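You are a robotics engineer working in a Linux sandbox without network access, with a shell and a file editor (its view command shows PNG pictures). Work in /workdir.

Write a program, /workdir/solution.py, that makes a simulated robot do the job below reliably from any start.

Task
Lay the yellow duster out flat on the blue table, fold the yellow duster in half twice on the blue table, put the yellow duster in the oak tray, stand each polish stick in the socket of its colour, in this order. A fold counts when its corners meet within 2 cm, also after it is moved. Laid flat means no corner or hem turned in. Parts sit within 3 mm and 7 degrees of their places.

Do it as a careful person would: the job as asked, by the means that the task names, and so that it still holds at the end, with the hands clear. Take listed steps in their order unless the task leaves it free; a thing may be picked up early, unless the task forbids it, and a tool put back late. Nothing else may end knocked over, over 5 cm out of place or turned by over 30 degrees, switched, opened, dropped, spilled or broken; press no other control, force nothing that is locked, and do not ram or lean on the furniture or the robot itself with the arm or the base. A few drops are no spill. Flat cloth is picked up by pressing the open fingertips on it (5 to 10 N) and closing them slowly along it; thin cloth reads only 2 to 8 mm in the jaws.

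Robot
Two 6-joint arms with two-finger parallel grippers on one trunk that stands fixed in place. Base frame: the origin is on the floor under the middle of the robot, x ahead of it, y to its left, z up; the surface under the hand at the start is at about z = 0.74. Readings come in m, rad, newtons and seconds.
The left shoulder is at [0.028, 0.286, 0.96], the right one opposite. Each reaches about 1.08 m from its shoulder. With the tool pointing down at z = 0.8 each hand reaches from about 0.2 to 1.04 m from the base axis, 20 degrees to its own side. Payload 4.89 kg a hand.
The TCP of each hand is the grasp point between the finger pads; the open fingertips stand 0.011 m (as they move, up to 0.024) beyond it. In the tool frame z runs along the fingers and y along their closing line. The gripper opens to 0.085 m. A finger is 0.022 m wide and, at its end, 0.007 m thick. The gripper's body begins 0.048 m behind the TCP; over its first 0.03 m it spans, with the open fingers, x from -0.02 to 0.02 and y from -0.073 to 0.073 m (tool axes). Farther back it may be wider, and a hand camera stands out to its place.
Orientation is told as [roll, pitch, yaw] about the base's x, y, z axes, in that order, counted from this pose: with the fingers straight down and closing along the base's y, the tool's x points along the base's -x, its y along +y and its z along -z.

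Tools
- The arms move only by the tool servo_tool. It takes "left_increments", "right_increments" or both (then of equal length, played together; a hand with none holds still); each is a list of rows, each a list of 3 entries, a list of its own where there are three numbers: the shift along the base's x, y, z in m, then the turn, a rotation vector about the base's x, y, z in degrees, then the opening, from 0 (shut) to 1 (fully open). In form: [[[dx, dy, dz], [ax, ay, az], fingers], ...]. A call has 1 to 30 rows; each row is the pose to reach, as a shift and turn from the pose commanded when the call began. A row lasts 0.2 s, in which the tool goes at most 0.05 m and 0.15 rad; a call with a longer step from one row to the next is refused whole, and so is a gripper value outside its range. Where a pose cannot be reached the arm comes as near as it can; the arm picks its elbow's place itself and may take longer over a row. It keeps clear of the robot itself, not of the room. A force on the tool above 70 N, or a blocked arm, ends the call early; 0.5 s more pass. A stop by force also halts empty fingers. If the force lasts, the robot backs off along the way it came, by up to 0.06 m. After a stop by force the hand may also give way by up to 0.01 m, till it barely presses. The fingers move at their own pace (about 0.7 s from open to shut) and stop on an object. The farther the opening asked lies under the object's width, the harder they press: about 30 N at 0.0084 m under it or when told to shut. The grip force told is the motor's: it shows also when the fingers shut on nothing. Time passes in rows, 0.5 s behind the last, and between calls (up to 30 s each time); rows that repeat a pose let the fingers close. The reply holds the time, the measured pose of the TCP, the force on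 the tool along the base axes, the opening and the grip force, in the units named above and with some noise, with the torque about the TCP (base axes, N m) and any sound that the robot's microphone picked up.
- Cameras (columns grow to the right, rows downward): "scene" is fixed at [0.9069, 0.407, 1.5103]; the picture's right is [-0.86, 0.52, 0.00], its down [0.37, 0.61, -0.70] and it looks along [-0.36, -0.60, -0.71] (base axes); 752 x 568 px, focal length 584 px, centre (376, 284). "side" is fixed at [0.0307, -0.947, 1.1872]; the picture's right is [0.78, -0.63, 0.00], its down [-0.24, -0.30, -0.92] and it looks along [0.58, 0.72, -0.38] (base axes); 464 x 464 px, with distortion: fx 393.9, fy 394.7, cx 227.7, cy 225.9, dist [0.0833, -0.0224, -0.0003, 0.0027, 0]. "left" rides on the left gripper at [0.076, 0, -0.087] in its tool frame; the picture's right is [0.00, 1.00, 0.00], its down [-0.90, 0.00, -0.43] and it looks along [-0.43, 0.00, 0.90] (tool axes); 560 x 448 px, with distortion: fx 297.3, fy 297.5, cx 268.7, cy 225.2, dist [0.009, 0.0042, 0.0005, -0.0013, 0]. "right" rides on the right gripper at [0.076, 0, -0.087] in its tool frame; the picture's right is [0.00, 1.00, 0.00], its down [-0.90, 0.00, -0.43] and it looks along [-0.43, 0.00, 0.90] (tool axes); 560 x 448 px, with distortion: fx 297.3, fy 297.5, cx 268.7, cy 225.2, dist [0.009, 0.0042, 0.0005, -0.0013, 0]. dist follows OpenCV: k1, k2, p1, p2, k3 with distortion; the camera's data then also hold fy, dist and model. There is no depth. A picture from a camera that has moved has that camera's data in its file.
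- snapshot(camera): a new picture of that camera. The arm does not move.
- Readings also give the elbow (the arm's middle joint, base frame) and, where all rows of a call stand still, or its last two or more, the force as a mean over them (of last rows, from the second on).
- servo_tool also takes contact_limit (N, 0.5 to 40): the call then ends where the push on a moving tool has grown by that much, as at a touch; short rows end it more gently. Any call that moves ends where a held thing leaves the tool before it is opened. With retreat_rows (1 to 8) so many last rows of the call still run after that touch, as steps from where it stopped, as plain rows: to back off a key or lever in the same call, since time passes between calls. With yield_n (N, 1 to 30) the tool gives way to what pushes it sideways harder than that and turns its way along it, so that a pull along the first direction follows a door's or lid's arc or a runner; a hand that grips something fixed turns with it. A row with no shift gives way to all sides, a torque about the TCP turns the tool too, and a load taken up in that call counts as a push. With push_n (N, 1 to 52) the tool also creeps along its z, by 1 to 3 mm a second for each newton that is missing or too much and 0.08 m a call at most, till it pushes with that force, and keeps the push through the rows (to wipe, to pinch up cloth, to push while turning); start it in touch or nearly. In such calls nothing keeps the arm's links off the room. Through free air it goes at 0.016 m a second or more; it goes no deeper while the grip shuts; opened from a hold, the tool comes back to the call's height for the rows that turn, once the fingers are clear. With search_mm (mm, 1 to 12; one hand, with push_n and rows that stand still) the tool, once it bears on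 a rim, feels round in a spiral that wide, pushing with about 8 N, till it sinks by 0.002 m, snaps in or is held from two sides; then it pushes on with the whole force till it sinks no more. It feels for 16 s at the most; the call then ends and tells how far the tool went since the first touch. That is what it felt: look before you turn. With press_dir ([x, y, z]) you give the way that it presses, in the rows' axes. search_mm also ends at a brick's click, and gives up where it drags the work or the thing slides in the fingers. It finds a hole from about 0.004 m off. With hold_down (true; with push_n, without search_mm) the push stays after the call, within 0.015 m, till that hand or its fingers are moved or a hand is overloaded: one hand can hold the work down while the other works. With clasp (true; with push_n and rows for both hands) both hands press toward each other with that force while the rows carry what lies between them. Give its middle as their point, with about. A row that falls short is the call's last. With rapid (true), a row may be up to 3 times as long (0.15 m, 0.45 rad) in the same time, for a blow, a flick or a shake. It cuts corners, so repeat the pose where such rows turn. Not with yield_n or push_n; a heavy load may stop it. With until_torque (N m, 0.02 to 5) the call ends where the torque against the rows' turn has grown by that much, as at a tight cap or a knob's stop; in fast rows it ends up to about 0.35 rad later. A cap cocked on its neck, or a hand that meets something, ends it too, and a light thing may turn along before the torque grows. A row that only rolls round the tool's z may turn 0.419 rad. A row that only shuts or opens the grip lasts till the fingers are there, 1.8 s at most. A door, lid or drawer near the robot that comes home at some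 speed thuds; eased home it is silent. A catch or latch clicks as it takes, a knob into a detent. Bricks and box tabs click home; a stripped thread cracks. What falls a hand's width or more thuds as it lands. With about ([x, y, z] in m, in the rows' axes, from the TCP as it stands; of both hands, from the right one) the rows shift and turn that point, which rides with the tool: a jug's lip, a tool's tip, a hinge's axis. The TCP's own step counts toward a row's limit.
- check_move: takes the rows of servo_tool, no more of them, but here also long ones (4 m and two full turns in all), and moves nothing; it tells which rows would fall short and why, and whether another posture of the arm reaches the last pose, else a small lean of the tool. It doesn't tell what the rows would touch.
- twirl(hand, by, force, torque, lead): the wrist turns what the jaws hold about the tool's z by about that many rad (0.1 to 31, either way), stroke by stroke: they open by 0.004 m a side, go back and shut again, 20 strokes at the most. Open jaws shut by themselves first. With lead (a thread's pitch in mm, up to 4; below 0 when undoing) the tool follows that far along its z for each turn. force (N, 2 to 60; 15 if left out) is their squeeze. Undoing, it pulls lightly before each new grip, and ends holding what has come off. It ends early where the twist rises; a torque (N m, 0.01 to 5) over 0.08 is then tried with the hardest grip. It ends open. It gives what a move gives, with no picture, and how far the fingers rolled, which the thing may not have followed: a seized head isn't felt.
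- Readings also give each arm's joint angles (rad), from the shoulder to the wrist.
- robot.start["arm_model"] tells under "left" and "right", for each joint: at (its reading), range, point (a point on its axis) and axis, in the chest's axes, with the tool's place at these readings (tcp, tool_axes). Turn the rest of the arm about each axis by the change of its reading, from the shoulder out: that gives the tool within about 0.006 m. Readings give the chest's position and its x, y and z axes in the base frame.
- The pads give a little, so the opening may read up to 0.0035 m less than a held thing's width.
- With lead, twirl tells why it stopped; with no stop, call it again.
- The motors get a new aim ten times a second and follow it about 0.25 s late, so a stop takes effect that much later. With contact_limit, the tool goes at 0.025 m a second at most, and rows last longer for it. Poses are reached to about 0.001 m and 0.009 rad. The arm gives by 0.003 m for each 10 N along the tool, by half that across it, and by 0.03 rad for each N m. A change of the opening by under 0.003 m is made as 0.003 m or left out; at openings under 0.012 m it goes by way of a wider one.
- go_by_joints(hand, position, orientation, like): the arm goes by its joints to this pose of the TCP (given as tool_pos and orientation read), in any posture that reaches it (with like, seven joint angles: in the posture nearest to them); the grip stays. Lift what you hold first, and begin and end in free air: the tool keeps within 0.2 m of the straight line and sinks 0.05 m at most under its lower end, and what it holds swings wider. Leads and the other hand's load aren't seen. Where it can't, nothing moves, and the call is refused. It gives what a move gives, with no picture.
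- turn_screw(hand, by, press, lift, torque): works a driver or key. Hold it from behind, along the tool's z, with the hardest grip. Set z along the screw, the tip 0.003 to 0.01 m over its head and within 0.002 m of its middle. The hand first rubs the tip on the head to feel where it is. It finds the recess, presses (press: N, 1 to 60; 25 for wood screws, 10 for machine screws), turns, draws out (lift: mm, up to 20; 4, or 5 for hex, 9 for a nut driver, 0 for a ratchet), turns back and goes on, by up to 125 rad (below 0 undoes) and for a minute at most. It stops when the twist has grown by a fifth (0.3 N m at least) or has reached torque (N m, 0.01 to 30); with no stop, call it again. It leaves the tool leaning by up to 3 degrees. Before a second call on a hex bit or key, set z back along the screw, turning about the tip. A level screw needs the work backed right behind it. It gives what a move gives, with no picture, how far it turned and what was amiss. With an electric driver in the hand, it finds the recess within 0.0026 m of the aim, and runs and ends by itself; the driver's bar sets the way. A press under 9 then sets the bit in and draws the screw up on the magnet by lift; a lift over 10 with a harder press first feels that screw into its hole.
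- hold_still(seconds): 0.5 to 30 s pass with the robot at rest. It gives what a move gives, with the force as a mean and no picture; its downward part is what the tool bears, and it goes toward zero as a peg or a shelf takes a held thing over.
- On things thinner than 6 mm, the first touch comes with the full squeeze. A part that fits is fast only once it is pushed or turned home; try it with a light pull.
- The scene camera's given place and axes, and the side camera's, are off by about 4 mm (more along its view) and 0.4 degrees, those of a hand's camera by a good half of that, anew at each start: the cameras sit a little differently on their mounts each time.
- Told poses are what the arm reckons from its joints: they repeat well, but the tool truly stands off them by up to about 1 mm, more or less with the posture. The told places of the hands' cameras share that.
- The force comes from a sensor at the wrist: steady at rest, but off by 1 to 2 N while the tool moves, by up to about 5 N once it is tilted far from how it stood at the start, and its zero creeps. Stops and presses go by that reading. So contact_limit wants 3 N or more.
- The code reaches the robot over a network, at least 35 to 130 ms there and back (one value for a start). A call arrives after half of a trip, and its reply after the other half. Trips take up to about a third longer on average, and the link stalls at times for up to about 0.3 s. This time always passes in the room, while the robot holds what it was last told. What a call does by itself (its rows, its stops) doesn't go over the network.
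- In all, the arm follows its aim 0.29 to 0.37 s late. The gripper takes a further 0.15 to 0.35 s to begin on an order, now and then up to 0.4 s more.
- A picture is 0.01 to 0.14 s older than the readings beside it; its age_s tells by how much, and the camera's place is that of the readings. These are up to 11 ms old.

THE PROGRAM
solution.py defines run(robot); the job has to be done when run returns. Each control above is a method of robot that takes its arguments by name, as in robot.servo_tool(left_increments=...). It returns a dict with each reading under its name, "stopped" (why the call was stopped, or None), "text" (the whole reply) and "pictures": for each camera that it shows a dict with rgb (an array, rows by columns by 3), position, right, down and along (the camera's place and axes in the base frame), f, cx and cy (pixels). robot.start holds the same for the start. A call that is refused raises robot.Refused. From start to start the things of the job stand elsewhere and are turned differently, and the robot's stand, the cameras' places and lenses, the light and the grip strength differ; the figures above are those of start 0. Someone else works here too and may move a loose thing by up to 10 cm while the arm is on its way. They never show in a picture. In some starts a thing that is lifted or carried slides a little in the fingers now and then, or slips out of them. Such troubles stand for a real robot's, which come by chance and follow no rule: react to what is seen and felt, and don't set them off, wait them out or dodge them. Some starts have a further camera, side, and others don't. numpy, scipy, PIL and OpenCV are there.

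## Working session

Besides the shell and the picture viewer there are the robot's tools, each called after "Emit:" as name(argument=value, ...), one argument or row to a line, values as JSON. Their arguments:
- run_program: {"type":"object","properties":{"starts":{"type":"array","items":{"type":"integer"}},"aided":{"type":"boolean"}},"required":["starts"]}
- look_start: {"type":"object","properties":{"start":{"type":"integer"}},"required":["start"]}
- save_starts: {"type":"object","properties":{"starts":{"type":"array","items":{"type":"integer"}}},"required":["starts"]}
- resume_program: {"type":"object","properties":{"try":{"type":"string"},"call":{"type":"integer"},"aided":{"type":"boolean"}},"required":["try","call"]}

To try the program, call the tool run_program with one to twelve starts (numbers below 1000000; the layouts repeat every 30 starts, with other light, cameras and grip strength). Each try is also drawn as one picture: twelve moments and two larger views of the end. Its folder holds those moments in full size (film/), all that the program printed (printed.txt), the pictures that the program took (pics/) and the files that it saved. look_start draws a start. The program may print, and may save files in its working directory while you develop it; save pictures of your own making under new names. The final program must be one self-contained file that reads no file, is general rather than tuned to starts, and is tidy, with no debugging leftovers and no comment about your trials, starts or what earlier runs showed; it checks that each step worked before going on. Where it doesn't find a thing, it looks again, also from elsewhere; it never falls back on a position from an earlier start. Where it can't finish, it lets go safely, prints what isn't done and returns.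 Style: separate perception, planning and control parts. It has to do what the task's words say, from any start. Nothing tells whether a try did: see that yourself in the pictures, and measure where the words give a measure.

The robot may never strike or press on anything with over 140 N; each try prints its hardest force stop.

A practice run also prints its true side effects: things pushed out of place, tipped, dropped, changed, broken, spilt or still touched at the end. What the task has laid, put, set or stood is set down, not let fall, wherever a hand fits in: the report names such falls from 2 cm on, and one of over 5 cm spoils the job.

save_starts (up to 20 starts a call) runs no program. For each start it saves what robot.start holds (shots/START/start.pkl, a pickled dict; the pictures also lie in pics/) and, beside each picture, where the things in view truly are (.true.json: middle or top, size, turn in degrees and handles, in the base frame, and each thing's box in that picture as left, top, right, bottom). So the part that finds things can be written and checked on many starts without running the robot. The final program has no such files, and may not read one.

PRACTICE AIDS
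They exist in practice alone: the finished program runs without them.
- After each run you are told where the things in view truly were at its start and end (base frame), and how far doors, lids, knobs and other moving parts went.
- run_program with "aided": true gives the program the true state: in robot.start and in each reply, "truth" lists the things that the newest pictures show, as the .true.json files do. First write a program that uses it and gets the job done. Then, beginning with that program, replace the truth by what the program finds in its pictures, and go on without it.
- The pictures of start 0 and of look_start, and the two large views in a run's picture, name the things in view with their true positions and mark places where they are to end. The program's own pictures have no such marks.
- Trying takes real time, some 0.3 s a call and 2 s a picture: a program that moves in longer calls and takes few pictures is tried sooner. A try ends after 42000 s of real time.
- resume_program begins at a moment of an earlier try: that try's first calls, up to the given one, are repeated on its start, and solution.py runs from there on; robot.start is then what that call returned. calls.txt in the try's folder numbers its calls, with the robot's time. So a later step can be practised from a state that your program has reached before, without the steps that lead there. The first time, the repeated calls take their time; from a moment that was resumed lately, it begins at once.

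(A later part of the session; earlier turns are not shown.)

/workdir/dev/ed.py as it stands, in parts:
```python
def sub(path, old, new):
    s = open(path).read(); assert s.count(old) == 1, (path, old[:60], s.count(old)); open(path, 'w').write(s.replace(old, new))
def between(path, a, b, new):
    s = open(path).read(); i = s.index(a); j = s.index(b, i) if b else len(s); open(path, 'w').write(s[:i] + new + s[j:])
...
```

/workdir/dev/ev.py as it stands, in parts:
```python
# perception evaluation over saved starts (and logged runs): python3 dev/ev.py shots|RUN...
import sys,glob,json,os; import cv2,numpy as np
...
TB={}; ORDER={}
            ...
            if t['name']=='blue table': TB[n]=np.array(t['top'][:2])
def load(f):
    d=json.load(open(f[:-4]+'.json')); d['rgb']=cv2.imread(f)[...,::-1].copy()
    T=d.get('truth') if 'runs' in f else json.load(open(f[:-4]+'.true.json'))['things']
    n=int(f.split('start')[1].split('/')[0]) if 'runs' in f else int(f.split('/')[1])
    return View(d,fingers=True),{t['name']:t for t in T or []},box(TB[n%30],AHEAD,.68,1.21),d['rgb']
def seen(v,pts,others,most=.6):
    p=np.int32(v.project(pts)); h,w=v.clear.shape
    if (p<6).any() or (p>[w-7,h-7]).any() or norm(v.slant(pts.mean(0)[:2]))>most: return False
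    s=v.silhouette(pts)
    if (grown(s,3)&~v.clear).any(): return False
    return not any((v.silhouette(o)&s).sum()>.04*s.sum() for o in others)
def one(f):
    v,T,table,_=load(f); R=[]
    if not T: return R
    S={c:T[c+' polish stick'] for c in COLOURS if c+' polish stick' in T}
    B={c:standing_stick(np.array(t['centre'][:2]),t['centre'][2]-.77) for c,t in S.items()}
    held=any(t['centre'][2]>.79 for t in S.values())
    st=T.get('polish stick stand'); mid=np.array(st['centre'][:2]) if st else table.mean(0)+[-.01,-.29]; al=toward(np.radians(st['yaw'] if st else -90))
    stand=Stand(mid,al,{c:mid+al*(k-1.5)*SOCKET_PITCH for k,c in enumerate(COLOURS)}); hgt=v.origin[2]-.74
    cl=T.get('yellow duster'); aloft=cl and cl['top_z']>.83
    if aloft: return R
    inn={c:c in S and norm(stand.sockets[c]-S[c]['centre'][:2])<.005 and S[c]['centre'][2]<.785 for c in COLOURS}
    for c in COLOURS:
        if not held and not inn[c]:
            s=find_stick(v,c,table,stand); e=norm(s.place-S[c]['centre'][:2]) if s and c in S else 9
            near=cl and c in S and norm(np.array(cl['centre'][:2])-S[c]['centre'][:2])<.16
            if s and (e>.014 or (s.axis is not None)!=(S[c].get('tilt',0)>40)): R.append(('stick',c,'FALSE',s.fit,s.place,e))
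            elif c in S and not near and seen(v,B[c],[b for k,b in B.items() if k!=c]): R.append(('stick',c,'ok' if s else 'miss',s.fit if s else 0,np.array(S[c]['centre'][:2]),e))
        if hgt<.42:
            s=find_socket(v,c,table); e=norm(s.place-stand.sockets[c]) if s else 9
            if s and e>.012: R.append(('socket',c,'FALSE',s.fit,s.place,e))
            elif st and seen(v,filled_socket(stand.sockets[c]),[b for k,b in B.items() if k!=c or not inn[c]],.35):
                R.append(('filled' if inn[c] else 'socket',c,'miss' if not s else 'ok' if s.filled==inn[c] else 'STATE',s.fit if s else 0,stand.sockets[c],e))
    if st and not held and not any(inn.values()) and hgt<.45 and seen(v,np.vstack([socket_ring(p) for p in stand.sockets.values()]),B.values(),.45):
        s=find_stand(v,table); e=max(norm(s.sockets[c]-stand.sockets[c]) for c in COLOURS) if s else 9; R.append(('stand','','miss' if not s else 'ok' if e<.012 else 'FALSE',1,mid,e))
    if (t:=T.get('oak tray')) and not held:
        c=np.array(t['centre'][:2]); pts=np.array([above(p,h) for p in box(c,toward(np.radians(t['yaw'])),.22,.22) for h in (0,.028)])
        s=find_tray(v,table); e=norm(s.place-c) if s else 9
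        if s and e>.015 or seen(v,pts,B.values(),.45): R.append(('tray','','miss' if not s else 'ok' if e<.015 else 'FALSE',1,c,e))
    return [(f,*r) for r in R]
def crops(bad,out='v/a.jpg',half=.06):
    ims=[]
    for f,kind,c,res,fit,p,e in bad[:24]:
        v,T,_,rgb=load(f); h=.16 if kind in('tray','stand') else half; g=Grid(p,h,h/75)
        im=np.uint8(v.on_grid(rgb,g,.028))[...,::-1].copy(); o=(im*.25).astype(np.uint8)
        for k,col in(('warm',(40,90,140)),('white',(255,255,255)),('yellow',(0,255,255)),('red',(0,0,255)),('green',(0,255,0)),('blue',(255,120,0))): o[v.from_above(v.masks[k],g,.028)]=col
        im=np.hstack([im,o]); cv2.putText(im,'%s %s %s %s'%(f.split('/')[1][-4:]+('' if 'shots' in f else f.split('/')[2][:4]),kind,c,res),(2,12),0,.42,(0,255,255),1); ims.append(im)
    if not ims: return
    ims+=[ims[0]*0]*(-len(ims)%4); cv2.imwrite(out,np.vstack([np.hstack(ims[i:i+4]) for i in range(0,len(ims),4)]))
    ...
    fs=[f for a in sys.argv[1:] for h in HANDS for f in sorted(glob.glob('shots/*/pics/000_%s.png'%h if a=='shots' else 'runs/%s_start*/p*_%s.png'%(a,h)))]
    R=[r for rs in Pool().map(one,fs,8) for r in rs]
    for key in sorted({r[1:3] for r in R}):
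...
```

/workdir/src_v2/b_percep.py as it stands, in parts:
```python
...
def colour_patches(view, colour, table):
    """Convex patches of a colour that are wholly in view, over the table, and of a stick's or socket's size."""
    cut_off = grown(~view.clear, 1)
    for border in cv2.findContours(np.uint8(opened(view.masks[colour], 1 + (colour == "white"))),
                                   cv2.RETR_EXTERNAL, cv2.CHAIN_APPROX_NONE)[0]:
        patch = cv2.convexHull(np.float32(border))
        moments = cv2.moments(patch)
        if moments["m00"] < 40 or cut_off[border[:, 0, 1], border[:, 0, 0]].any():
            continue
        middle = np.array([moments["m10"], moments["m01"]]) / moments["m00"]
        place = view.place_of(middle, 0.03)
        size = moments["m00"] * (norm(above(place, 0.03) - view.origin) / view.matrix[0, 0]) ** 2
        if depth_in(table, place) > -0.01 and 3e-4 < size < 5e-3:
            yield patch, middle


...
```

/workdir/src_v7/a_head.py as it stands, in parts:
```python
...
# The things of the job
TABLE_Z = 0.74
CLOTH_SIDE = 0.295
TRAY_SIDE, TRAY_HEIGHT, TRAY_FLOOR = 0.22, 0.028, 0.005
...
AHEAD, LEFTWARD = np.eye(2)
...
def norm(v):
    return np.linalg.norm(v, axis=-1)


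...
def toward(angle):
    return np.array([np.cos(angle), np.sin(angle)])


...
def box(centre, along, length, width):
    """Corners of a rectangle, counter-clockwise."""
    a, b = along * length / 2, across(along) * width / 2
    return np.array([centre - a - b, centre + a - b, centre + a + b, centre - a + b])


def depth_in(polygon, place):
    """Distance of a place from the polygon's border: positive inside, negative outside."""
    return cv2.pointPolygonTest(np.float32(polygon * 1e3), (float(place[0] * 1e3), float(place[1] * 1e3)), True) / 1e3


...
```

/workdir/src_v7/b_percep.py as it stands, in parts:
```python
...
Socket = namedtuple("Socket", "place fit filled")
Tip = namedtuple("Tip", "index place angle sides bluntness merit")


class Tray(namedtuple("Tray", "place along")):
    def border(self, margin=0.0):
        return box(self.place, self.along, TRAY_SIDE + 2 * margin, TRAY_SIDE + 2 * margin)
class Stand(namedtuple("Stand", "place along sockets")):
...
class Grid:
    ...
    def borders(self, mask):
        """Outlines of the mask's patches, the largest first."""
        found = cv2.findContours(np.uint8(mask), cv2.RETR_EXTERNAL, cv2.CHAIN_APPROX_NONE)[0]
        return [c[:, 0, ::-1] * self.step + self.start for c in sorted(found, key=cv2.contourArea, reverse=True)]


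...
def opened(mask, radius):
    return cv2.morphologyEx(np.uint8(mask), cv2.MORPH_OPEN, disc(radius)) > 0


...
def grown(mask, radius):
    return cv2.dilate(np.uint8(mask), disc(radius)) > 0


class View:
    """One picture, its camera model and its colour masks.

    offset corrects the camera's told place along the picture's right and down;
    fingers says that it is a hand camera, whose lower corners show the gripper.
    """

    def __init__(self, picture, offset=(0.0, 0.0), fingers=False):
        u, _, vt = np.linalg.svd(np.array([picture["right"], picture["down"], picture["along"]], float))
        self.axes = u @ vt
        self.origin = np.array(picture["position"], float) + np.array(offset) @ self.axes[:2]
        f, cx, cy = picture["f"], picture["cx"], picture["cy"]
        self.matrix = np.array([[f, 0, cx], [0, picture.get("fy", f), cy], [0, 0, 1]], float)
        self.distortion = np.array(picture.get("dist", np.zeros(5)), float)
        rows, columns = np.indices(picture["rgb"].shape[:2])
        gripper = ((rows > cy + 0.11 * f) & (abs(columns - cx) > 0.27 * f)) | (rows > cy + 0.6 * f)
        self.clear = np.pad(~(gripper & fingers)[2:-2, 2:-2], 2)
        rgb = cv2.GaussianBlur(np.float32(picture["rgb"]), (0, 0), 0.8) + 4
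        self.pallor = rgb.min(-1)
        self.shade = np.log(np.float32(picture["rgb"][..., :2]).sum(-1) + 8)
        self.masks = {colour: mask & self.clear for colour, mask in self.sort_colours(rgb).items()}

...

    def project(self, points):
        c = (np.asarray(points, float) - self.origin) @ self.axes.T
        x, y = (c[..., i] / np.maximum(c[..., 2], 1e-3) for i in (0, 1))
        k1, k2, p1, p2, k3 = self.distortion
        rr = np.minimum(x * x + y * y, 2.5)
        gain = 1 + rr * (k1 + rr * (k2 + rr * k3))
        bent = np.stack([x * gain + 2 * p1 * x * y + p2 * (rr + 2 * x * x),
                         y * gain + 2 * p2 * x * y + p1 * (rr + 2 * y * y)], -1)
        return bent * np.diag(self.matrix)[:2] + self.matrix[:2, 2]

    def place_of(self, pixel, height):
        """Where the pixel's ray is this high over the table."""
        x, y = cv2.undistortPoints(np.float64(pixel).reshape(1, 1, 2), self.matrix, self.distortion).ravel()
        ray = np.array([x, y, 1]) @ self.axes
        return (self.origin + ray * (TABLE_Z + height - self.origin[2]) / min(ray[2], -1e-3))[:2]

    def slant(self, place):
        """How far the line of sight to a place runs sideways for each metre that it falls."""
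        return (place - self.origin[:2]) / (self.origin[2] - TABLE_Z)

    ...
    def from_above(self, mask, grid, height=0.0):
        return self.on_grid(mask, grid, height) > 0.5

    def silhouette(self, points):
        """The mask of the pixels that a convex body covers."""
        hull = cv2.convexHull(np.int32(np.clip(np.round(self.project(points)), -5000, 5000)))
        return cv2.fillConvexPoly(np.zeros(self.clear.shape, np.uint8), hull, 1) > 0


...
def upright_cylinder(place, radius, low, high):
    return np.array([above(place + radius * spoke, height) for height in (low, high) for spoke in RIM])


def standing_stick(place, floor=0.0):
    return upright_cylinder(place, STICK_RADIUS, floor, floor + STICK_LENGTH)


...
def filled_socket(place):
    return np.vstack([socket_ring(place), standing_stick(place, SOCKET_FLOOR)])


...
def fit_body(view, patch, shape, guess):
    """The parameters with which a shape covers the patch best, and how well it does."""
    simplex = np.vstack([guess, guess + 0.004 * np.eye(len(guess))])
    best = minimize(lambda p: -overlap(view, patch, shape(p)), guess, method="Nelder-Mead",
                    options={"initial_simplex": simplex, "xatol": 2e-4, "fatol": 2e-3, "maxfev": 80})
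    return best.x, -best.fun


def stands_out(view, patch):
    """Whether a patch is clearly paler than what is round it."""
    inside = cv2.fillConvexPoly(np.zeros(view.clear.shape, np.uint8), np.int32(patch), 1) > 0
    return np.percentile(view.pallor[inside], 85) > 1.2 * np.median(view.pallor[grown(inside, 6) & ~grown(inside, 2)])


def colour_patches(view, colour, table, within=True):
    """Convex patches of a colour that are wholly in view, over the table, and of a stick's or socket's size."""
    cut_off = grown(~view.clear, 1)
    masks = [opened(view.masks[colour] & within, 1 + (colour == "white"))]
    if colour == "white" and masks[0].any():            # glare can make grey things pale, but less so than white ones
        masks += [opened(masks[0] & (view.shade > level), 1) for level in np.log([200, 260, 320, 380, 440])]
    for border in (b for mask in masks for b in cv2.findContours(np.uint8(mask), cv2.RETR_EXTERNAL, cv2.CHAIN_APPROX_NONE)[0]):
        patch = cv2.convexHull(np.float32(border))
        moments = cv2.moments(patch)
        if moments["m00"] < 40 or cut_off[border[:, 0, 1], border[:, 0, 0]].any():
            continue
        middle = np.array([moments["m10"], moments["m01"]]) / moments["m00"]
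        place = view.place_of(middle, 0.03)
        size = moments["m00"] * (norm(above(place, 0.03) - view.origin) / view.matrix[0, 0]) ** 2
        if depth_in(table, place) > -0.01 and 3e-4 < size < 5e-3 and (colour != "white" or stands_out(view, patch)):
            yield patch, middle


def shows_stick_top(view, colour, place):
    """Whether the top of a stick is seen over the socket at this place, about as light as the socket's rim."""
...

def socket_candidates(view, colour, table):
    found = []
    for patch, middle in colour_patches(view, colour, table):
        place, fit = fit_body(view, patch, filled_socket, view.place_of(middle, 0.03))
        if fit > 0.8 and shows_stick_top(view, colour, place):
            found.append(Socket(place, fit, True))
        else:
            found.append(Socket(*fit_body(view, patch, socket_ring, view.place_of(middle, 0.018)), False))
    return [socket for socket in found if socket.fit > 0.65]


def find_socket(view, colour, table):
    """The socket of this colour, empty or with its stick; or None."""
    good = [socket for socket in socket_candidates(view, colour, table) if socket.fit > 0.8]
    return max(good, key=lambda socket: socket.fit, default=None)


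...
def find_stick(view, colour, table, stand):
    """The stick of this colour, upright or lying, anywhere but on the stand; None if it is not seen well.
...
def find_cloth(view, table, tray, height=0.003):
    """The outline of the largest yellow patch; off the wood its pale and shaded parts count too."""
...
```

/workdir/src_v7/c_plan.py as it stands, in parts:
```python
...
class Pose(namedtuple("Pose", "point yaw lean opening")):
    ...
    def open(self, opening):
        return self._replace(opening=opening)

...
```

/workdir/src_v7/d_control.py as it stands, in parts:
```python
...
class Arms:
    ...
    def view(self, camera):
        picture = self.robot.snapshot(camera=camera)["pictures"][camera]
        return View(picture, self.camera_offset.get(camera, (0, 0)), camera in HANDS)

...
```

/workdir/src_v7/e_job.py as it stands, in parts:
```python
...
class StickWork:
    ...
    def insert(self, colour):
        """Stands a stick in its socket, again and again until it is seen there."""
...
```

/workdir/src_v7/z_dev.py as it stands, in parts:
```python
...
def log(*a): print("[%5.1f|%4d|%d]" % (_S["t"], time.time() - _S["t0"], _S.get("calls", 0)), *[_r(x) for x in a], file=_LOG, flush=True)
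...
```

View /workdir/v/a.jpg

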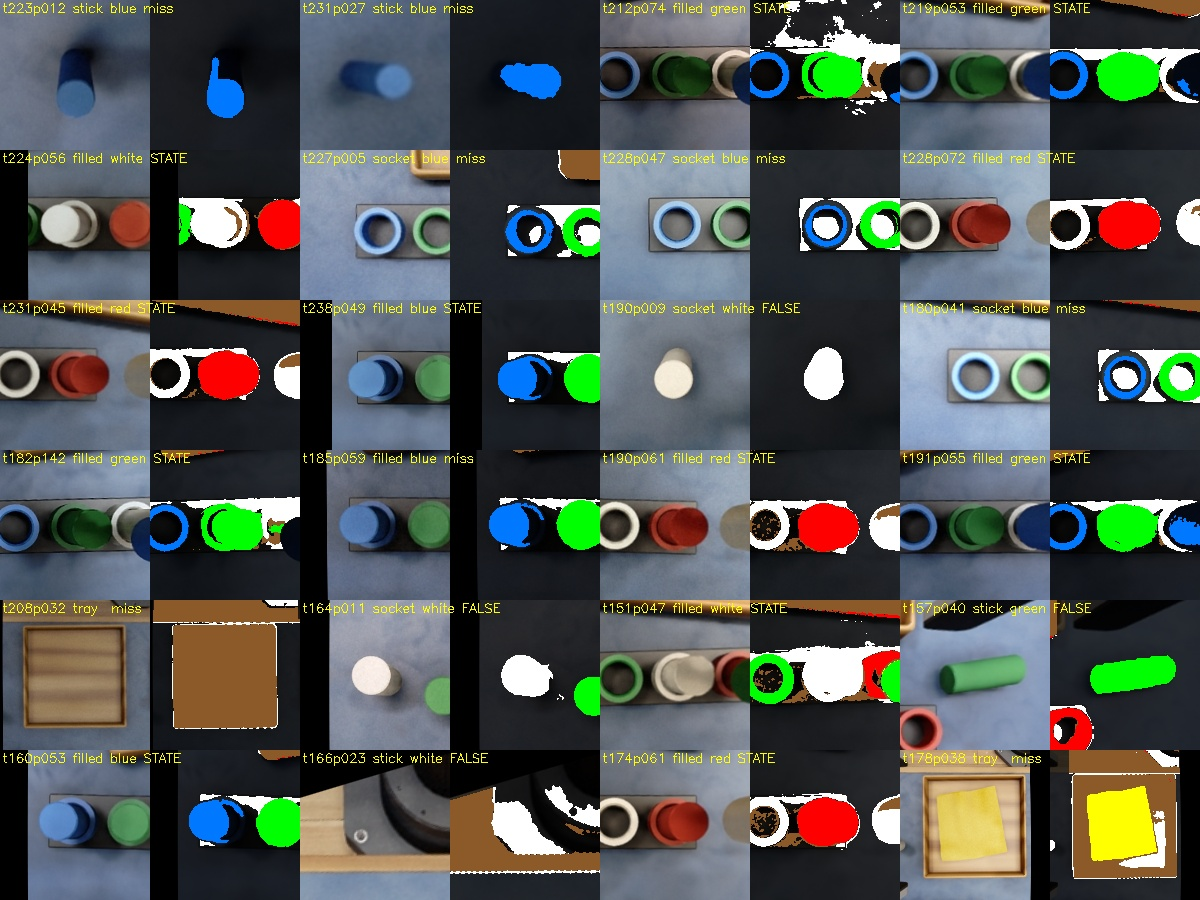

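```bash
cd /workdir && cat > dev/t35.py <<'E'
import sys,pickle; sys.path.insert(0,'dev')
from ev import *
R=pickle.load(open('dev/ev.pkl','rb')); pickle.dump(R,open('dev/ev_all.pkl','wb'))
def one(r):
    f,kind,c,res,fit,p,e=r; v,T,table,raw=load(f); rgb=cv2.GaussianBlur(np.float32(raw),(0,0),.8)+4
    s=find_stick(v,c,table,Stand(np.zeros(2),AHEAD,{c:np.zeros(2)})) if kind=='stick' else find_socket(v,c,table)
    if s: p=s.place
    m=v.masks['table']; usual=np.median(rgb[m],0); small=cv2.resize(np.uint8(np.clip(np.where(m[...,None],rgb,usual),0,255)),None,fx=.25,fy=.25,interpolation=cv2.INTER_AREA)
    near=np.float32(cv2.resize(cv2.medianBlur(small,41),m.shape[::-1]))
    if kind=='stick':
        top=v.silhouette(upright_cylinder(p,.009,.06,.06)); side=v.silhouette(upright_cylinder(p,.009,0.003,.06))&~v.silhouette(upright_cylinder(p,.015,.06,.06))
    else: top=v.silhouette(upright_cylinder(p,.018,.028,.028))&~v.silhouette(upright_cylinder(p,.0155,.028,.028)); side=top&False
    bg=v.silhouette(upright_cylinder(p,.15,0,0))&~grown(v.silhouette(filled_socket(p))|v.silhouette(standing_stick(p)),5)&~grown(~m|~v.clear,4)
    X=np.dstack([rgb,near]); i=np.flatnonzero(bg); i=np.random.choice(i,min(len(i),1500),replace=False)
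    return kind,np.median(X[top],0),X[side][::5],X.reshape(-1,6)[i],f
if __name__=='__main__': pickle.dump(Pool().map(one,[r for r in R if r[2]=='blue' and r[1] in('stick','socket')]),open('dev/blue.pkl','wb'))
E
python3 dev/t35.py; cat > dev/t36.py <<'E'
import pickle,numpy as np
D=pickle.load(open('dev/blue.pkl','rb'))
top=np.array([d[1] for d in D if d[0]=='stick']); ring=np.array([d[1] for d in D if d[0]=='socket']); side=np.vstack([d[2] for d in D]); bg=np.vstack([d[3] for d in D])
def ev(name,fn):
    t=np.percentile(fn(bg),99.9); print(name,'thr %.3f'%t,'top',(np.percentile(fn(top),[0,2,50])/t).round(2),'ring',(np.percentile(fn(ring),[1,5,50])/t).round(2),'side share %.2f'%(fn(side)>t).mean())
ev('now',lambda X:(X[:,:3]-X[:,3:])@[-2,1,1])
for w in ([-2,1,1],[-2,2,0],[-2,0,2],[-2,1.5,.6],[-2,1,1.2],[-2,1.3,1],[-2,2,.2],[-2,2.5,-.4],[-2,1,.8]):
    ev('lin %s'%w,lambda X:(X[:,:3]-X[:,3:])@w/X[:,4])
for w in ([-2,1,1],[-2,2,0],[-2,0,2],[-2,1,1.3],[-2,1.3,1.3]):
    ev('log %s'%w,lambda X:np.log(X[:,:3]/X[:,3:])@w)
print(np.median(top,0),np.median(ring,0),np.median(side,0))
E
python3 dev/t36.py
```

```text
now thr 58.118 top [1.1  1.21 1.59] ring [-0.13  0.84  1.18] side share 0.55
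lin [-2, 1, 1] thr 0.526 top [0.77 1.01 1.4 ] ring [-0.1   0.68  1.11] side share 0.43
lin [-2, 2, 0] thr 0.287 top [1.06 1.33 1.81] ring [-0.08  0.98  1.37] side share 0.46
lin [-2, 0, 2] thr 0.755 top [0.67 0.88 1.27] ring [-0.11  0.61  1.02] side share 0.40
lin [-2, 1.5, 0.6] thr 0.379 top [1.04 1.32 1.78] ring [-0.11  0.91  1.43] side share 0.45
lin [-2, 1, 1.2] thr 0.475 top [1.01 1.26 1.75] ring [-0.13  0.92  1.45] side share 0.42
lin [-2, 1.3, 1] thr 0.375 top [1.3  1.58 2.16] ring [-0.15  1.19  1.83] side share 0.43
lin [-2, 2, 0.2] thr 0.234 top [1.61 1.93 2.63] ring [-0.13  1.52  2.13] side share 0.45
lin [-2, 2.5, -0.4] thr 0.179 top [1.29 1.66 2.57] ring [-0.06  1.33  1.94] side share 0.39
lin [-2, 1, 0.8] thr 0.577 top [0.57 0.77 1.12] ring [-0.07  0.51  0.83] side share 0.44
log [-2, 1, 1] thr 1.543 top [0.2  0.24 0.38] ring [-0.03  0.14  0.24] side share 0.65
log [-2, 2, 0] thr 1.134 top [0.22 0.26 0.41] ring [-0.02  0.16  0.26] side share 0.61
log [-2, 0, 2] thr 1.964 top [0.19 0.21 0.35] ring [-0.04  0.12  0.23] side share 0.64
log [-2, 1, 1.3] thr 1.459 top [0.27 0.32 0.47] ring [-0.04  0.21  0.34] side share 0.64
log [-2, 1.3, 1.3] thr 1.268 top [0.37 0.44 0.6 ] ring [-0.05  0.3   0.46] side share 0.57
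[117.798004 164.5321   208.18365  114.       126.5      144.      ] [123.75784 160.30193 201.72623 108.      120.      139.     ] [ 28.165413  56.194786 102.48499  113.       124.       142.      ]
```

```bash
cd /workdir && cat > dev/t36.py <<'E'
import pickle,numpy as np
D=pickle.load(open('dev/blue.pkl','rb'))
lg=lambda X:np.log(X[:,:3]/X[:,3:])@[-2,1,1]
top=np.array([d[1] for d in D if d[0]=='stick']); ring=np.array([d[1] for d in D if d[0]=='socket']); side=np.vstack([d[2] for d in D]); bg=np.vstack([d[3] for d in D if len(d[3]) and lg(d[3]).max()<.6]); print(len(bg))
def ev(name,fn):
    t=np.percentile(fn(bg),99.8); print(name,'thr %.3f'%t,'top',(np.percentile(fn(top),[0,2,50])/t).round(2),'ring',(np.percentile(fn(ring),[2,5,50])/t).round(2),'side share %.2f'%(fn(side)>t).mean())
ev('now',lambda X:(X[:,:3]-X[:,3:])@[-2,1,1])
for w in ([-2,1.3,1],[-2,2,.2],[-2,2,.4],[-2,2,.6],[-2,1.7,.7],[-2,2.4,0],[-2,1.3,1.3]):
    ev('lin %s'%w,lambda X:(X[:,:3]-X[:,3:])@w/X[:,4])
    ev('  rel',lambda X:(X[:,:3]/X[:,3:]-1)@w)
    ev('  log',lambda X:np.log(X[:,:3]/X[:,3:])@w)
ev('log',lg); ev('log g/r',lambda X:np.log(X[:,:3]/X[:,3:])@[-1,1,0])
print([d[4][5:] for d in D if d[0]=='socket' and lg(d[1][None])[0]<.1])
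E
python3 dev/t36.py
```

```text
861000
now thr 17.427 top [3.65 4.02 5.31] ring [1.98 2.8  3.92] side share 0.95
lin [-2, 1.3, 1] thr 0.144 top [3.4  4.13 5.62] ring [2.13 3.09 4.76] side share 0.77
  rel thr 0.198 top [2.3  2.81 3.82] ring [1.39 1.78 2.94] side share 0.93
  log thr 0.277 top [1.37 1.65 2.35] ring [0.78 1.06 1.69] side share 1.00
lin [-2, 2, 0.2] thr 0.126 top [3.01 3.59 4.9 ] ring [2.28 2.83 3.98] side share 0.64
  rel thr 0.183 top [2.02 2.48 3.28] ring [1.33 1.69 2.51] side share 0.81
  log thr 0.252 top [1.23 1.49 2.12] ring [0.78 1.   1.47] side share 1.00
lin [-2, 2, 0.4] thr 0.142 top [2.58 3.55 5.01] ring [2.44 2.99 4.25] side share 0.50
  rel thr 0.160 top [2.74 3.17 4.26] ring [1.84 2.32 3.43] side share 0.72
  log thr 0.216 top [1.71 2.06 2.8 ] ring [1.17 1.43 2.07] side share 0.99
lin [-2, 2, 0.6] thr 0.182 top [1.95 3.08 4.43] ring [2.25 2.74 3.93] side share 0.37
  rel thr 0.152 top [3.16 3.71 5.04] ring [2.23 2.9  4.2 ] side share 0.63
  log thr 0.188 top [2.28 2.74 3.59] ring [1.66 1.95 2.78] side share 0.98
lin [-2, 1.7, 0.7] thr 0.146 top [3.14 3.86 5.34] ring [2.36 3.02 4.55] side share 0.60
  rel thr 0.171 top [2.7  3.2  4.28] ring [1.84 2.21 3.44] side share 0.81
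  log thr 0.232 top [1.66 2.01 2.76] ring [1.12 1.34 2.03] side share 1.00
lin [-2, 2.4, 0] thr 0.141 top [1.73 2.99 4.41] ring [2.12 2.68 3.74] side share 0.37
  rel thr 0.148 top [2.47 3.06 4.21] ring [1.89 2.39 3.38] side share 0.56
  log thr 0.197 top [1.76 2.13 2.83] ring [1.25 1.5  2.09] side share 0.98
lin [-2, 1.3, 1.3] thr 0.188 top [3.04 3.53 5.1 ] ring [2.06 3.   4.52] side share 0.57
  rel thr 0.170 top [3.29 3.83 5.13] ring [1.87 2.71 4.27] side share 0.83
  log thr 0.224 top [2.1  2.48 3.4 ] ring [1.25 1.7  2.59] side share 1.00
log thr 0.374 top [0.82 0.98 1.55] ring [0.29 0.59 1.01] side share 1.00
log g/r thr 0.147 top [0.85 1.02 1.57] ring [0.56 0.62 0.99] side share 1.00
['074_start223/p035_right.png', '074_start227/p005_right.png', '074_start227/p033_right.png', '074_start227/p045_right.png', '074_start227/p047_right.png', '068_start180/p041_right.png']
```

```bash
cd /workdir && cat dev/ed.py && python3 - <<'E'
import sys; sys.path.insert(0,'dev')
from ed import *
s=open('dev/ev.py').read()
s=s.replace("""    T=d.get('truth')""","""    if aug:
        import zlib; g=np.random.default_rng(zlib.crc32(f.encode())+aug); x=np.float32(d['rgb']); m=(x[...,2]>1.03*x[...,0])&(x[...,2]>45); u=np.median(x[m],0) if m.sum()>500 else np.array([115,128,147.])
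        br,tint,ex=g.uniform(.08,.45),g.uniform(-.13,.04),np.exp(g.uniform(np.log(75),np.log(180))); want=ex*np.exp([-br/2-tint/2,0,br/2-tint/2])
        d['rgb']=np.uint8(np.clip(x*want/u,0,255))
    T=d.get('truth')""").replace("def load(f):","AUG=int(os.environ.get('AUG',0))\ndef load(f,aug=AUG):")
s=s.replace("""    return [(f,*r) for r in R]""","""    if cl and 'runs' in f and .28<hgt and norm(v.slant(np.array(cl['centre'][:2])))<.3:
        t=T.get('oak tray') or T.get('duster tray'); tray=Tray(np.array(t.get('centre',t.get('top'))[:2]),toward(np.radians(t['yaw']))) if t else Tray(np.zeros(2),AHEAD)
        a,b=find_cloth(v,table,tray),find_cloth(load(f,0)[0],table,tray) if AUG else None
        if not a or b and b.whole:
            e=max(np.abs([depth_in(b.points,p) for p in a.points[::3]]).max(),np.abs([depth_in(a.points,p) for p in b.points[::3]]).max()) if a else 9
            R.append(('cloth','','miss' if not a else 'ok' if e<.006 else 'FALSE',1,np.array(cl['centre'][:2]),e))
    return [(f,*r) for r in R]""").replace("h=.16 if kind in('tray','stand')","h=.22 if kind=='cloth' else .16 if kind in('tray','stand')").replace("box(TB[n%30],AHEAD,.68,1.21)","box(TB[n%30]+[.006,0],AHEAD,.668,1.21)")
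s=s.replace("    R=[r for rs in Pool()","    fs=fs[::int(os.environ.get('EVERY',1))]\n    R=[r for rs in Pool()").replace("if k!=c or not inn[c]],.35)","if k!=c or not inn[c]],.15 if inn[c] else .35) and not (held and inn[c])")
open('dev/ev.py','w').write(s)
E
time AUG=1 EVERY=2 python3 dev/ev.py 074 068 061 059
```

```text
def sub(path, old, new):
    s = open(path).read(); assert s.count(old) == 1, (path, old[:60], s.count(old)); open(path, 'w').write(s.replace(old, new))
def between(path, a, b, new):
    s = open(path).read(); i = s.index(a); j = s.index(b, i) if b else len(s); open(path, 'w').write(s[:i] + new + s[j:])
H, P, C, D, J, Z = ('/workdir/src/' + f + '.py' for f in ('a_head', 'b_percep', 'c_plan', 'd_control', 'e_job', 'z_dev'))
cloth  {'ok': 625, 'miss': 21, 'FALSE': 11} fit [1. 1. 1.] err [0.9 2.2]
filled blue {'ok': 20, 'miss': 1} fit [0.83 0.83 0.88] err [2.1 3.5]
filled green {'ok': 20} fit [0.91 0.93 0.96] err [1.6 3.3]
filled red {'ok': 22} fit [0.9  0.91 0.97] err [1.9 3.1]
filled white {'ok': 16, 'miss': 1} fit [0.94 0.94 0.97] err [1.3 2.5]
socket blue {'ok': 125, 'miss': 20} fit [0.8  0.82 0.89] err [2.  4.5]
socket green {'ok': 177, 'FALSE': 1} fit [0.85 0.91 0.96] err [1.7 4.1]
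socket red {'ok': 96, 'miss': 2, 'FALSE': 2} fit [0.82 0.89 0.96] err [1.8 4.3]
socket white {'ok': 124, 'miss': 3} fit [0.86 0.88 0.94] err [1.8 4.5]
stand  {'ok': 63, 'miss': 7} fit [1. 1. 1.] err [2.2 4.8]
stick blue {'ok': 143, 'miss': 13, 'FALSE': 3} fit [0.72 0.76 0.93] err [2.4 4.8]
stick green {'ok': 168, 'miss': 1, 'FALSE': 2} fit [0.75 0.82 0.94] err [2.2 5. ]
stick red {'ok': 175} fit [0.79 0.87 0.94] err [2.3 5.6]
stick white {'ok': 172, 'miss': 6, 'FALSE': 2} fit [0.72 0.84 0.95] err [2.2 5.3]
tray  {'ok': 59} fit [1. 1. 1.] err [2.8 4.5]
real	4m6.304s
user	6m50.075s
sys	1m3.427s
```

View /workdir/v/a.jpg

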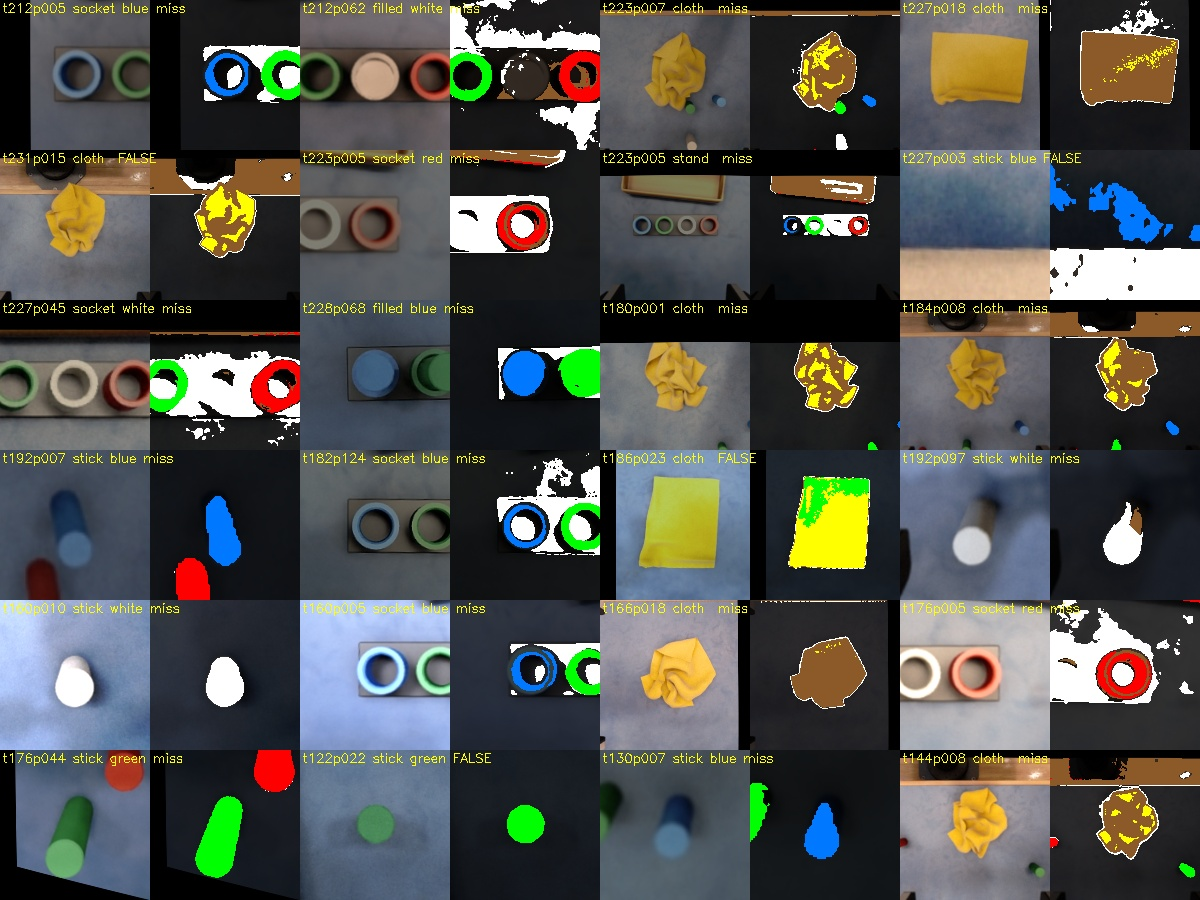

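```bash
cd /workdir && python3 - <<'E'
import sys; sys.path.insert(0,'dev')
from ed import *
sub(H,'''TABLE_Z = 0.74
''','''TABLE_Z, TABLE_COLOUR = 0.74, np.array([116.0, 129.0, 149.0])
''')
between(P,'''        rgb = cv2.GaussianBlur(np.float32(picture["rgb"]), (0, 0), 0.8) + 4''','''    def project(self''','''        seen = cv2.GaussianBlur(np.float32(picture["rgb"]), (0, 0), 0.8) + 4
        rgb = balanced(seen)
        self.shade = np.log(np.float32(picture["rgb"][..., :2]).sum(-1) + 8)
        self.strength = {"white": 100 * np.log(rgb.min(-1) / TABLE_COLOUR[0]) + 20 * (seen.min(-1) > 250),
                         "blue": blueness(rgb)}
        masks = sort_colours(rgb, self.strength)
        self.masks = {colour: mask & self.clear for colour, mask in masks.items()}

''')
sub(P,'''class View:
    """One picture''','''def table_in(rgb, coolness=1.06):
    """The mask of the bluish pixels, and their usual colour, which is the table's."""
    r, g, b = np.moveaxis(rgb, -1, 0)
    table = (b > coolness * r) & (b > g) & (b > 45)
    return table, np.median(rgb[table], 0) if table.sum() > 500 else TABLE_COLOUR


def balanced(rgb):
    """The picture with most of its colour cast and exposure taken out; not all, since sheen pales the table too."""
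    return rgb * np.float32(TABLE_COLOUR / table_in(rgb, 1.02)[1]) ** 0.75


def blueness(rgb):
    """How much bluer than the table round it each pixel is: by difference if it is light, by ratio if it is dark."""
    table, usual = table_in(rgb)
    small = cv2.resize(np.where(table[..., None], rgb, np.float32(usual)), None, fx=0.25, fy=0.25,
                       interpolation=cv2.INTER_AREA)
    nearby = cv2.resize(cv2.medianBlur(np.uint8(np.clip(small, 1, 255)), 41), table.shape[::-1])
    by_difference, by_ratio = (rgb - nearby) @ (-2, 1.3, 0.9), 55 * np.log(rgb / nearby) @ (-2, 1.3, 1.2)
    return np.where(rgb[..., 2] > rgb[..., 1], np.maximum(by_difference, by_ratio), -100)


def sort_colours(rgb, strength):
    """Masks by colour; pale ones are judged against the table's own blue."""
    r, g, b = np.moveaxis(rgb, -1, 0)
    table, usual = table_in(rgb)
    warmth = np.log(r / b * usual[2] / usual[0])
    red = (r > 1.25 * g) & (g - b < 0.33 * (r - b)) & (r > 45)
    green = (g > 1.08 * r) & (g > 1.15 * b) & (g > 25)
    warm = (warmth > 0.56) & (r > 40) & ~red & ~green
    pale = (warmth > 0.17) & (r > 0.95 * b) | (warmth > 0.27) | (strength["white"] > 56)
    return {"table": table, "red": red, "green": green, "warm": warm, "blue": strength["blue"] > LEVELS["blue"][0],
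            "white": pale & ~warm & (r < 1.2 * g) & (g > 0.68 * usual[1]) & ~green,
            "yellow": warm & (g > 0.72 * r) & (g - b > 0.72 * (r - b)) & (b < 0.62 * g)}


class View:
    """One picture''')
sub(P,'''Tip = namedtuple("Tip", "index place angle sides bluntness merit")
''','''Tip = namedtuple("Tip", "index place angle sides bluntness merit")

# Sheen brings white and blue close to the colours round them, so their masks are cut at several strengths.
LEVELS = {"white": (-100, -15, 10, 30, 45, 60), "blue": (6, 16, 26, 40)}
''')
between(P,'def stands_out(','        patch = cv2.convexHull(np.float32(border))','''def stands_out(strength, patch):
    """Whether a colour is clearly stronger in a patch than round it, and than on the table."""
    inside = cv2.fillConvexPoly(np.zeros(strength.shape, np.uint8), np.int32(patch), 1) > 0
    return np.percentile(strength[inside], 85) > 18 + max(np.median(strength[grown(inside, 6) & ~grown(inside, 2)]), -8)


def colour_patches(view, colour, table, within=True):
    """Convex patches of a colour that are wholly in view, over the table, and of a stick's or socket's size."""
    cut_off, masks = grown(~view.clear, 1), [view.masks[colour] & within]
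    if colour in LEVELS:
        masks = [masks[0] & (view.strength[colour] > level) for level in LEVELS[colour]]
    for border in (border for mask in masks for border in pixel_borders(opened(mask, 1))):
''')
sub(P,'''        if depth_in(table, place) > -0.01 and 3e-4 < size < 5e-3 and (colour != "white" or stands_out(view, patch)):
            yield patch, middle''','''        if depth_in(table, place) > -0.01 and 3e-4 < size < 5e-3:
            if colour not in LEVELS or stands_out(view.strength[colour], patch):
                yield patch, middle''')
sub(P,'''        found = cv2.findContours(np.uint8(mask), cv2.RETR_EXTERNAL, cv2.CHAIN_APPROX_NONE)[0]
        return [c[:, 0, ::-1] * self.step + self.start for c in sorted(found, key=cv2.contourArea, reverse=True)]
''','''        return [c[:, 0, ::-1] * self.step + self.start for c in sorted(pixel_borders(mask), key=cv2.contourArea)[::-1]]


def pixel_borders(mask):
    return cv2.findContours(np.uint8(mask), cv2.RETR_EXTERNAL, cv2.CHAIN_APPROX_NONE)[0]
''')
E
time AUG=1 EVERY=2 python3 dev/ev.py 074 068 061 059
```

```text
cloth  {'ok': 652, 'miss': 1, 'FALSE': 2} fit [1. 1. 1.] err [0.8 2. ]
filled blue {'ok': 21} fit [0.9  0.9  0.95] err [1.6 3.1]
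filled green {'ok': 20} fit [0.93 0.93 0.97] err [1.6 3.3]
filled red {'ok': 22} fit [0.89 0.91 0.95] err [1.9 3.3]
filled white {'ok': 17} fit [0.95 0.96 0.97] err [1.3 2.5]
socket blue {'ok': 140, 'miss': 5, 'FALSE': 8} fit [0.85 0.9  0.96] err [1.7 4.6]
socket green {'ok': 177, 'FALSE': 1} fit [0.9  0.92 0.97] err [1.6 4.2]
socket red {'ok': 98, 'FALSE': 1} fit [0.88 0.91 0.96] err [1.7 4.3]
socket white {'ok': 126, 'miss': 1, 'FALSE': 1} fit [0.87 0.88 0.94] err [1.8 4.7]
stand  {'ok': 68, 'miss': 2} fit [1. 1. 1.] err [2.1 4.9]
stick blue {'ok': 155, 'miss': 1, 'FALSE': 6} fit [0.89 0.91 0.96] err [2.2 5.1]
stick green {'ok': 168, 'miss': 1, 'FALSE': 2} fit [0.81 0.87 0.94] err [2.4 5.1]
stick red {'ok': 175} fit [0.81 0.9  0.94] err [2.2 5.6]
stick white {'ok': 174, 'miss': 4, 'FALSE': 2} fit [0.73 0.86 0.96] err [2.1 5.3]
tray  {'ok': 59} fit [1. 1. 1.] err [2.8 4.5]
real	4m44.210s
user	8m18.136s
sys	0m53.565s
```

View /workdir/v/a.jpg

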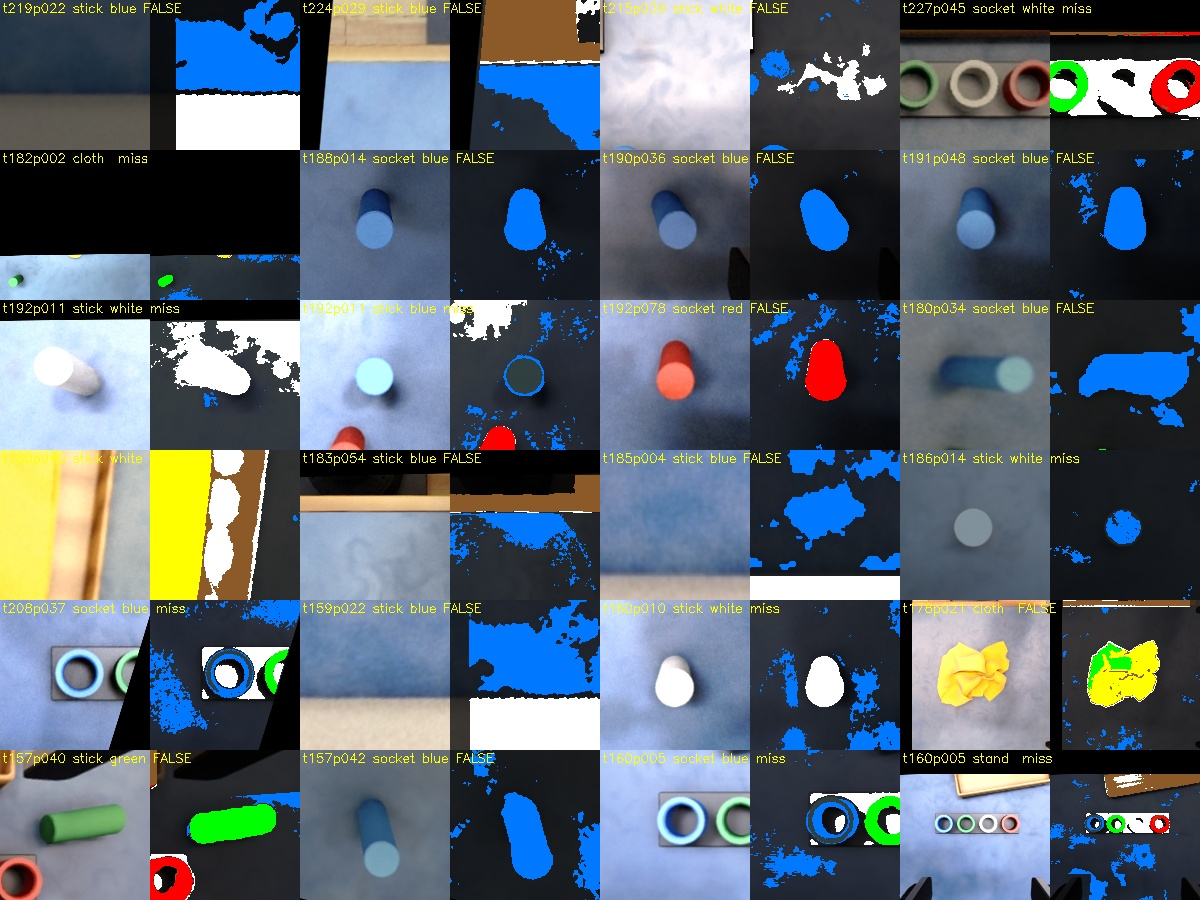

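```bash
cd /workdir && python3 - <<'E'
import sys; sys.path.insert(0,'dev')
from ed import *
between(P,'def stands_out(','def colour_patches(','''def stands_out(strength, patch):
    """Whether a colour is clearly stronger in a patch than round it, and falls off sharply at its border."""
    inside = cv2.fillConvexPoly(np.zeros(strength.shape, np.uint8), np.int32(patch), 1) > 0
    outside = np.median(strength[grown(inside, 4) & ~grown(inside, 1)])
    return (np.percentile(strength[inside], 85) > 18 + max(outside, -8)
            and np.percentile(strength[inside & grown(~inside, 4)], 70) > 15 + outside)


''')
sub(P,"rgb[..., 2] > rgb[..., 1], np.maximum","rgb[..., 2] > 0.92 * rgb[..., 1], np.maximum")
between(P,'def socket_candidates(','def find_socket(','''def socket_candidates(view, colour, table):
    """The patches of a colour that look like a socket, and more so than like a stick on the table."""
    found = []
    for patch, middle in colour_patches(view, colour, table):
        socket = Socket(*fit_body(view, patch, filled_socket, view.place_of(middle, 0.03)), True)
        if socket.fit < 0.8 or not shows_stick_top(view, colour, socket.place):
            socket = Socket(*fit_body(view, patch, socket_ring, view.place_of(middle, 0.018)), False)
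        if socket.fit > 0.65 and socket.fit > fit_body(view, patch, standing_stick, socket.place)[1]:
            found.append(socket)
    return found


''')
s=open('dev/ev.py').read().replace("v.from_above(v.masks[k],g,.028)","v.from_above(v.masks[k]&(k!='blue' or v.strength[k]>16),g,.028)"); open('dev/ev.py','w').write(s)
E
time EVERY=2 python3 dev/ev.py 074 068 061 059 036 shots
```

```text
cloth  {'miss': 2} fit  err 
filled blue {'ok': 21} fit [0.9  0.9  0.95] err [1.6 2.9]
filled green {'ok': 20} fit [0.92 0.94 0.97] err [1.7 3.2]
filled red {'ok': 22} fit [0.89 0.9  0.95] err [2. 3.]
filled white {'ok': 17} fit [0.96 0.96 0.97] err [1.3 2.5]
socket blue {'ok': 152, 'FALSE': 7} fit [0.87 0.91 0.96] err [1.7 4.5]
socket green {'ok': 185} fit [0.87 0.92 0.97] err [1.6 4.1]
socket red {'ok': 111} fit [0.86 0.9  0.96] err [1.8 4.4]
socket white {'ok': 138} fit [0.82 0.88 0.95] err [1.8 4.5]
stand  {'ok': 86} fit [1. 1. 1.] err [2.  4.9]
stick blue {'ok': 208, 'FALSE': 3} fit [0.89 0.91 0.96] err [2.3 5.3]
stick green {'ok': 218, 'miss': 1, 'FALSE': 2} fit [0.83 0.86 0.94] err [2.4 5.6]
stick red {'ok': 219} fit [0.79 0.9  0.94] err [2.3 5.4]
stick white {'ok': 215, 'miss': 1} fit [0.8  0.88 0.95] err [2.  5.5]
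tray  {'ok': 73} fit [1. 1. 1.] err [2.7 4.3]
real	5m0.846s
user	8m47.230s
sys	1m0.638s
```

View /workdir/v/a.jpg

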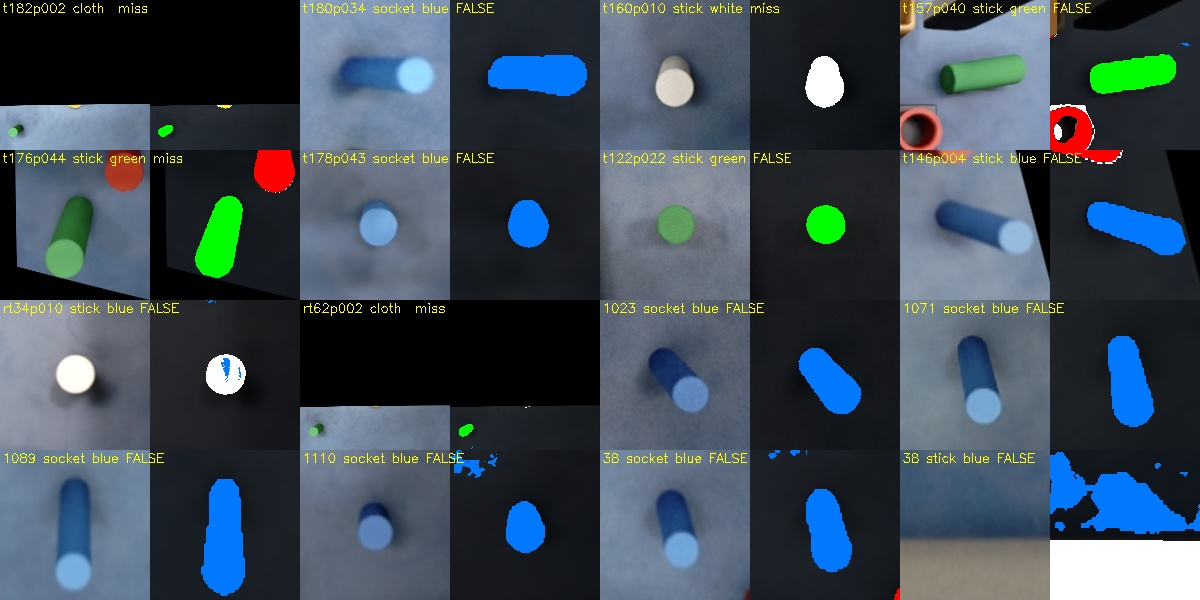

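```bash
cd /workdir && python3 - <<'E'
import sys,pickle; sys.path.insert(0,'dev')
from ev import *
for r in pickle.load(open('dev/ev.pkl','rb')):
    if r[3]!='ok' and r[1]!='cloth': print(r[0][5:],*r[1:4],round(r[4],2),r[5].round(3),round(r[6],3))
v,T,table,_=load(glob.glob('runs/061_start160/p010*.png')[0]); print(table,[(k,t.get('centre')) for k,t in T.items()],len(list(colour_patches(v,'white',table))))
E
```

```text
068_start180/p034_right.png socket blue FALSE 0.83 [0.634 0.251] 0.87
061_start160/p010_left.png stick white miss 0 [1.014 0.39 ] 9
061_start157/p040_right.png stick green FALSE 0.83 [ 0.645 -0.428] 0.017
061_start176/p044_right.png stick green miss 0 [ 0.99 -0.34] 9
061_start178/p043_right.png socket blue FALSE 0.86 [ 0.983 -0.326] 0.24
059_start122/p022_left.png stick green FALSE 0.95 [0.614 0.255] 0.002
059_start146/p004_right.png stick blue FALSE 0.75 [ 0.759 -0.01 ] 0.015
036_start34/p010_left.png stick blue FALSE 0.74 [0.742 0.315] 0.118
/1023/pics/000_left.png socket blue FALSE 0.85 [0.677 0.404] 0.822
/1071/pics/000_left.png socket blue FALSE 0.81 [0.701 0.337] 0.804
/1089/pics/000_left.png socket blue FALSE 0.8 [0.795 0.467] 0.643
/1110/pics/000_left.png socket blue FALSE 0.81 [0.633 0.18 ] 0.799
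/38/pics/000_left.png socket blue FALSE 0.85 [0.701 0.212] 0.779
/38/pics/000_right.png stick blue FALSE 0.74 [ 1.004 -0.316] 0.609
[[ 0.52  -0.66 ]
 [ 1.188 -0.66 ]
 [ 1.188  0.55 ]
 [ 0.52   0.55 ]] [('yellow duster', [0.633, 0.203, 0.764]), ('blue table', None), ('duster tray', None), ('red polish stick', [0.805, 0.35, 0.77]), ('white polish stick', [1.014, 0.39, 0.77]), ('green polish stick', [0.831, 0.082, 0.77]), ('blue polish stick', [0.842, 0.143, 0.77])] 6
```

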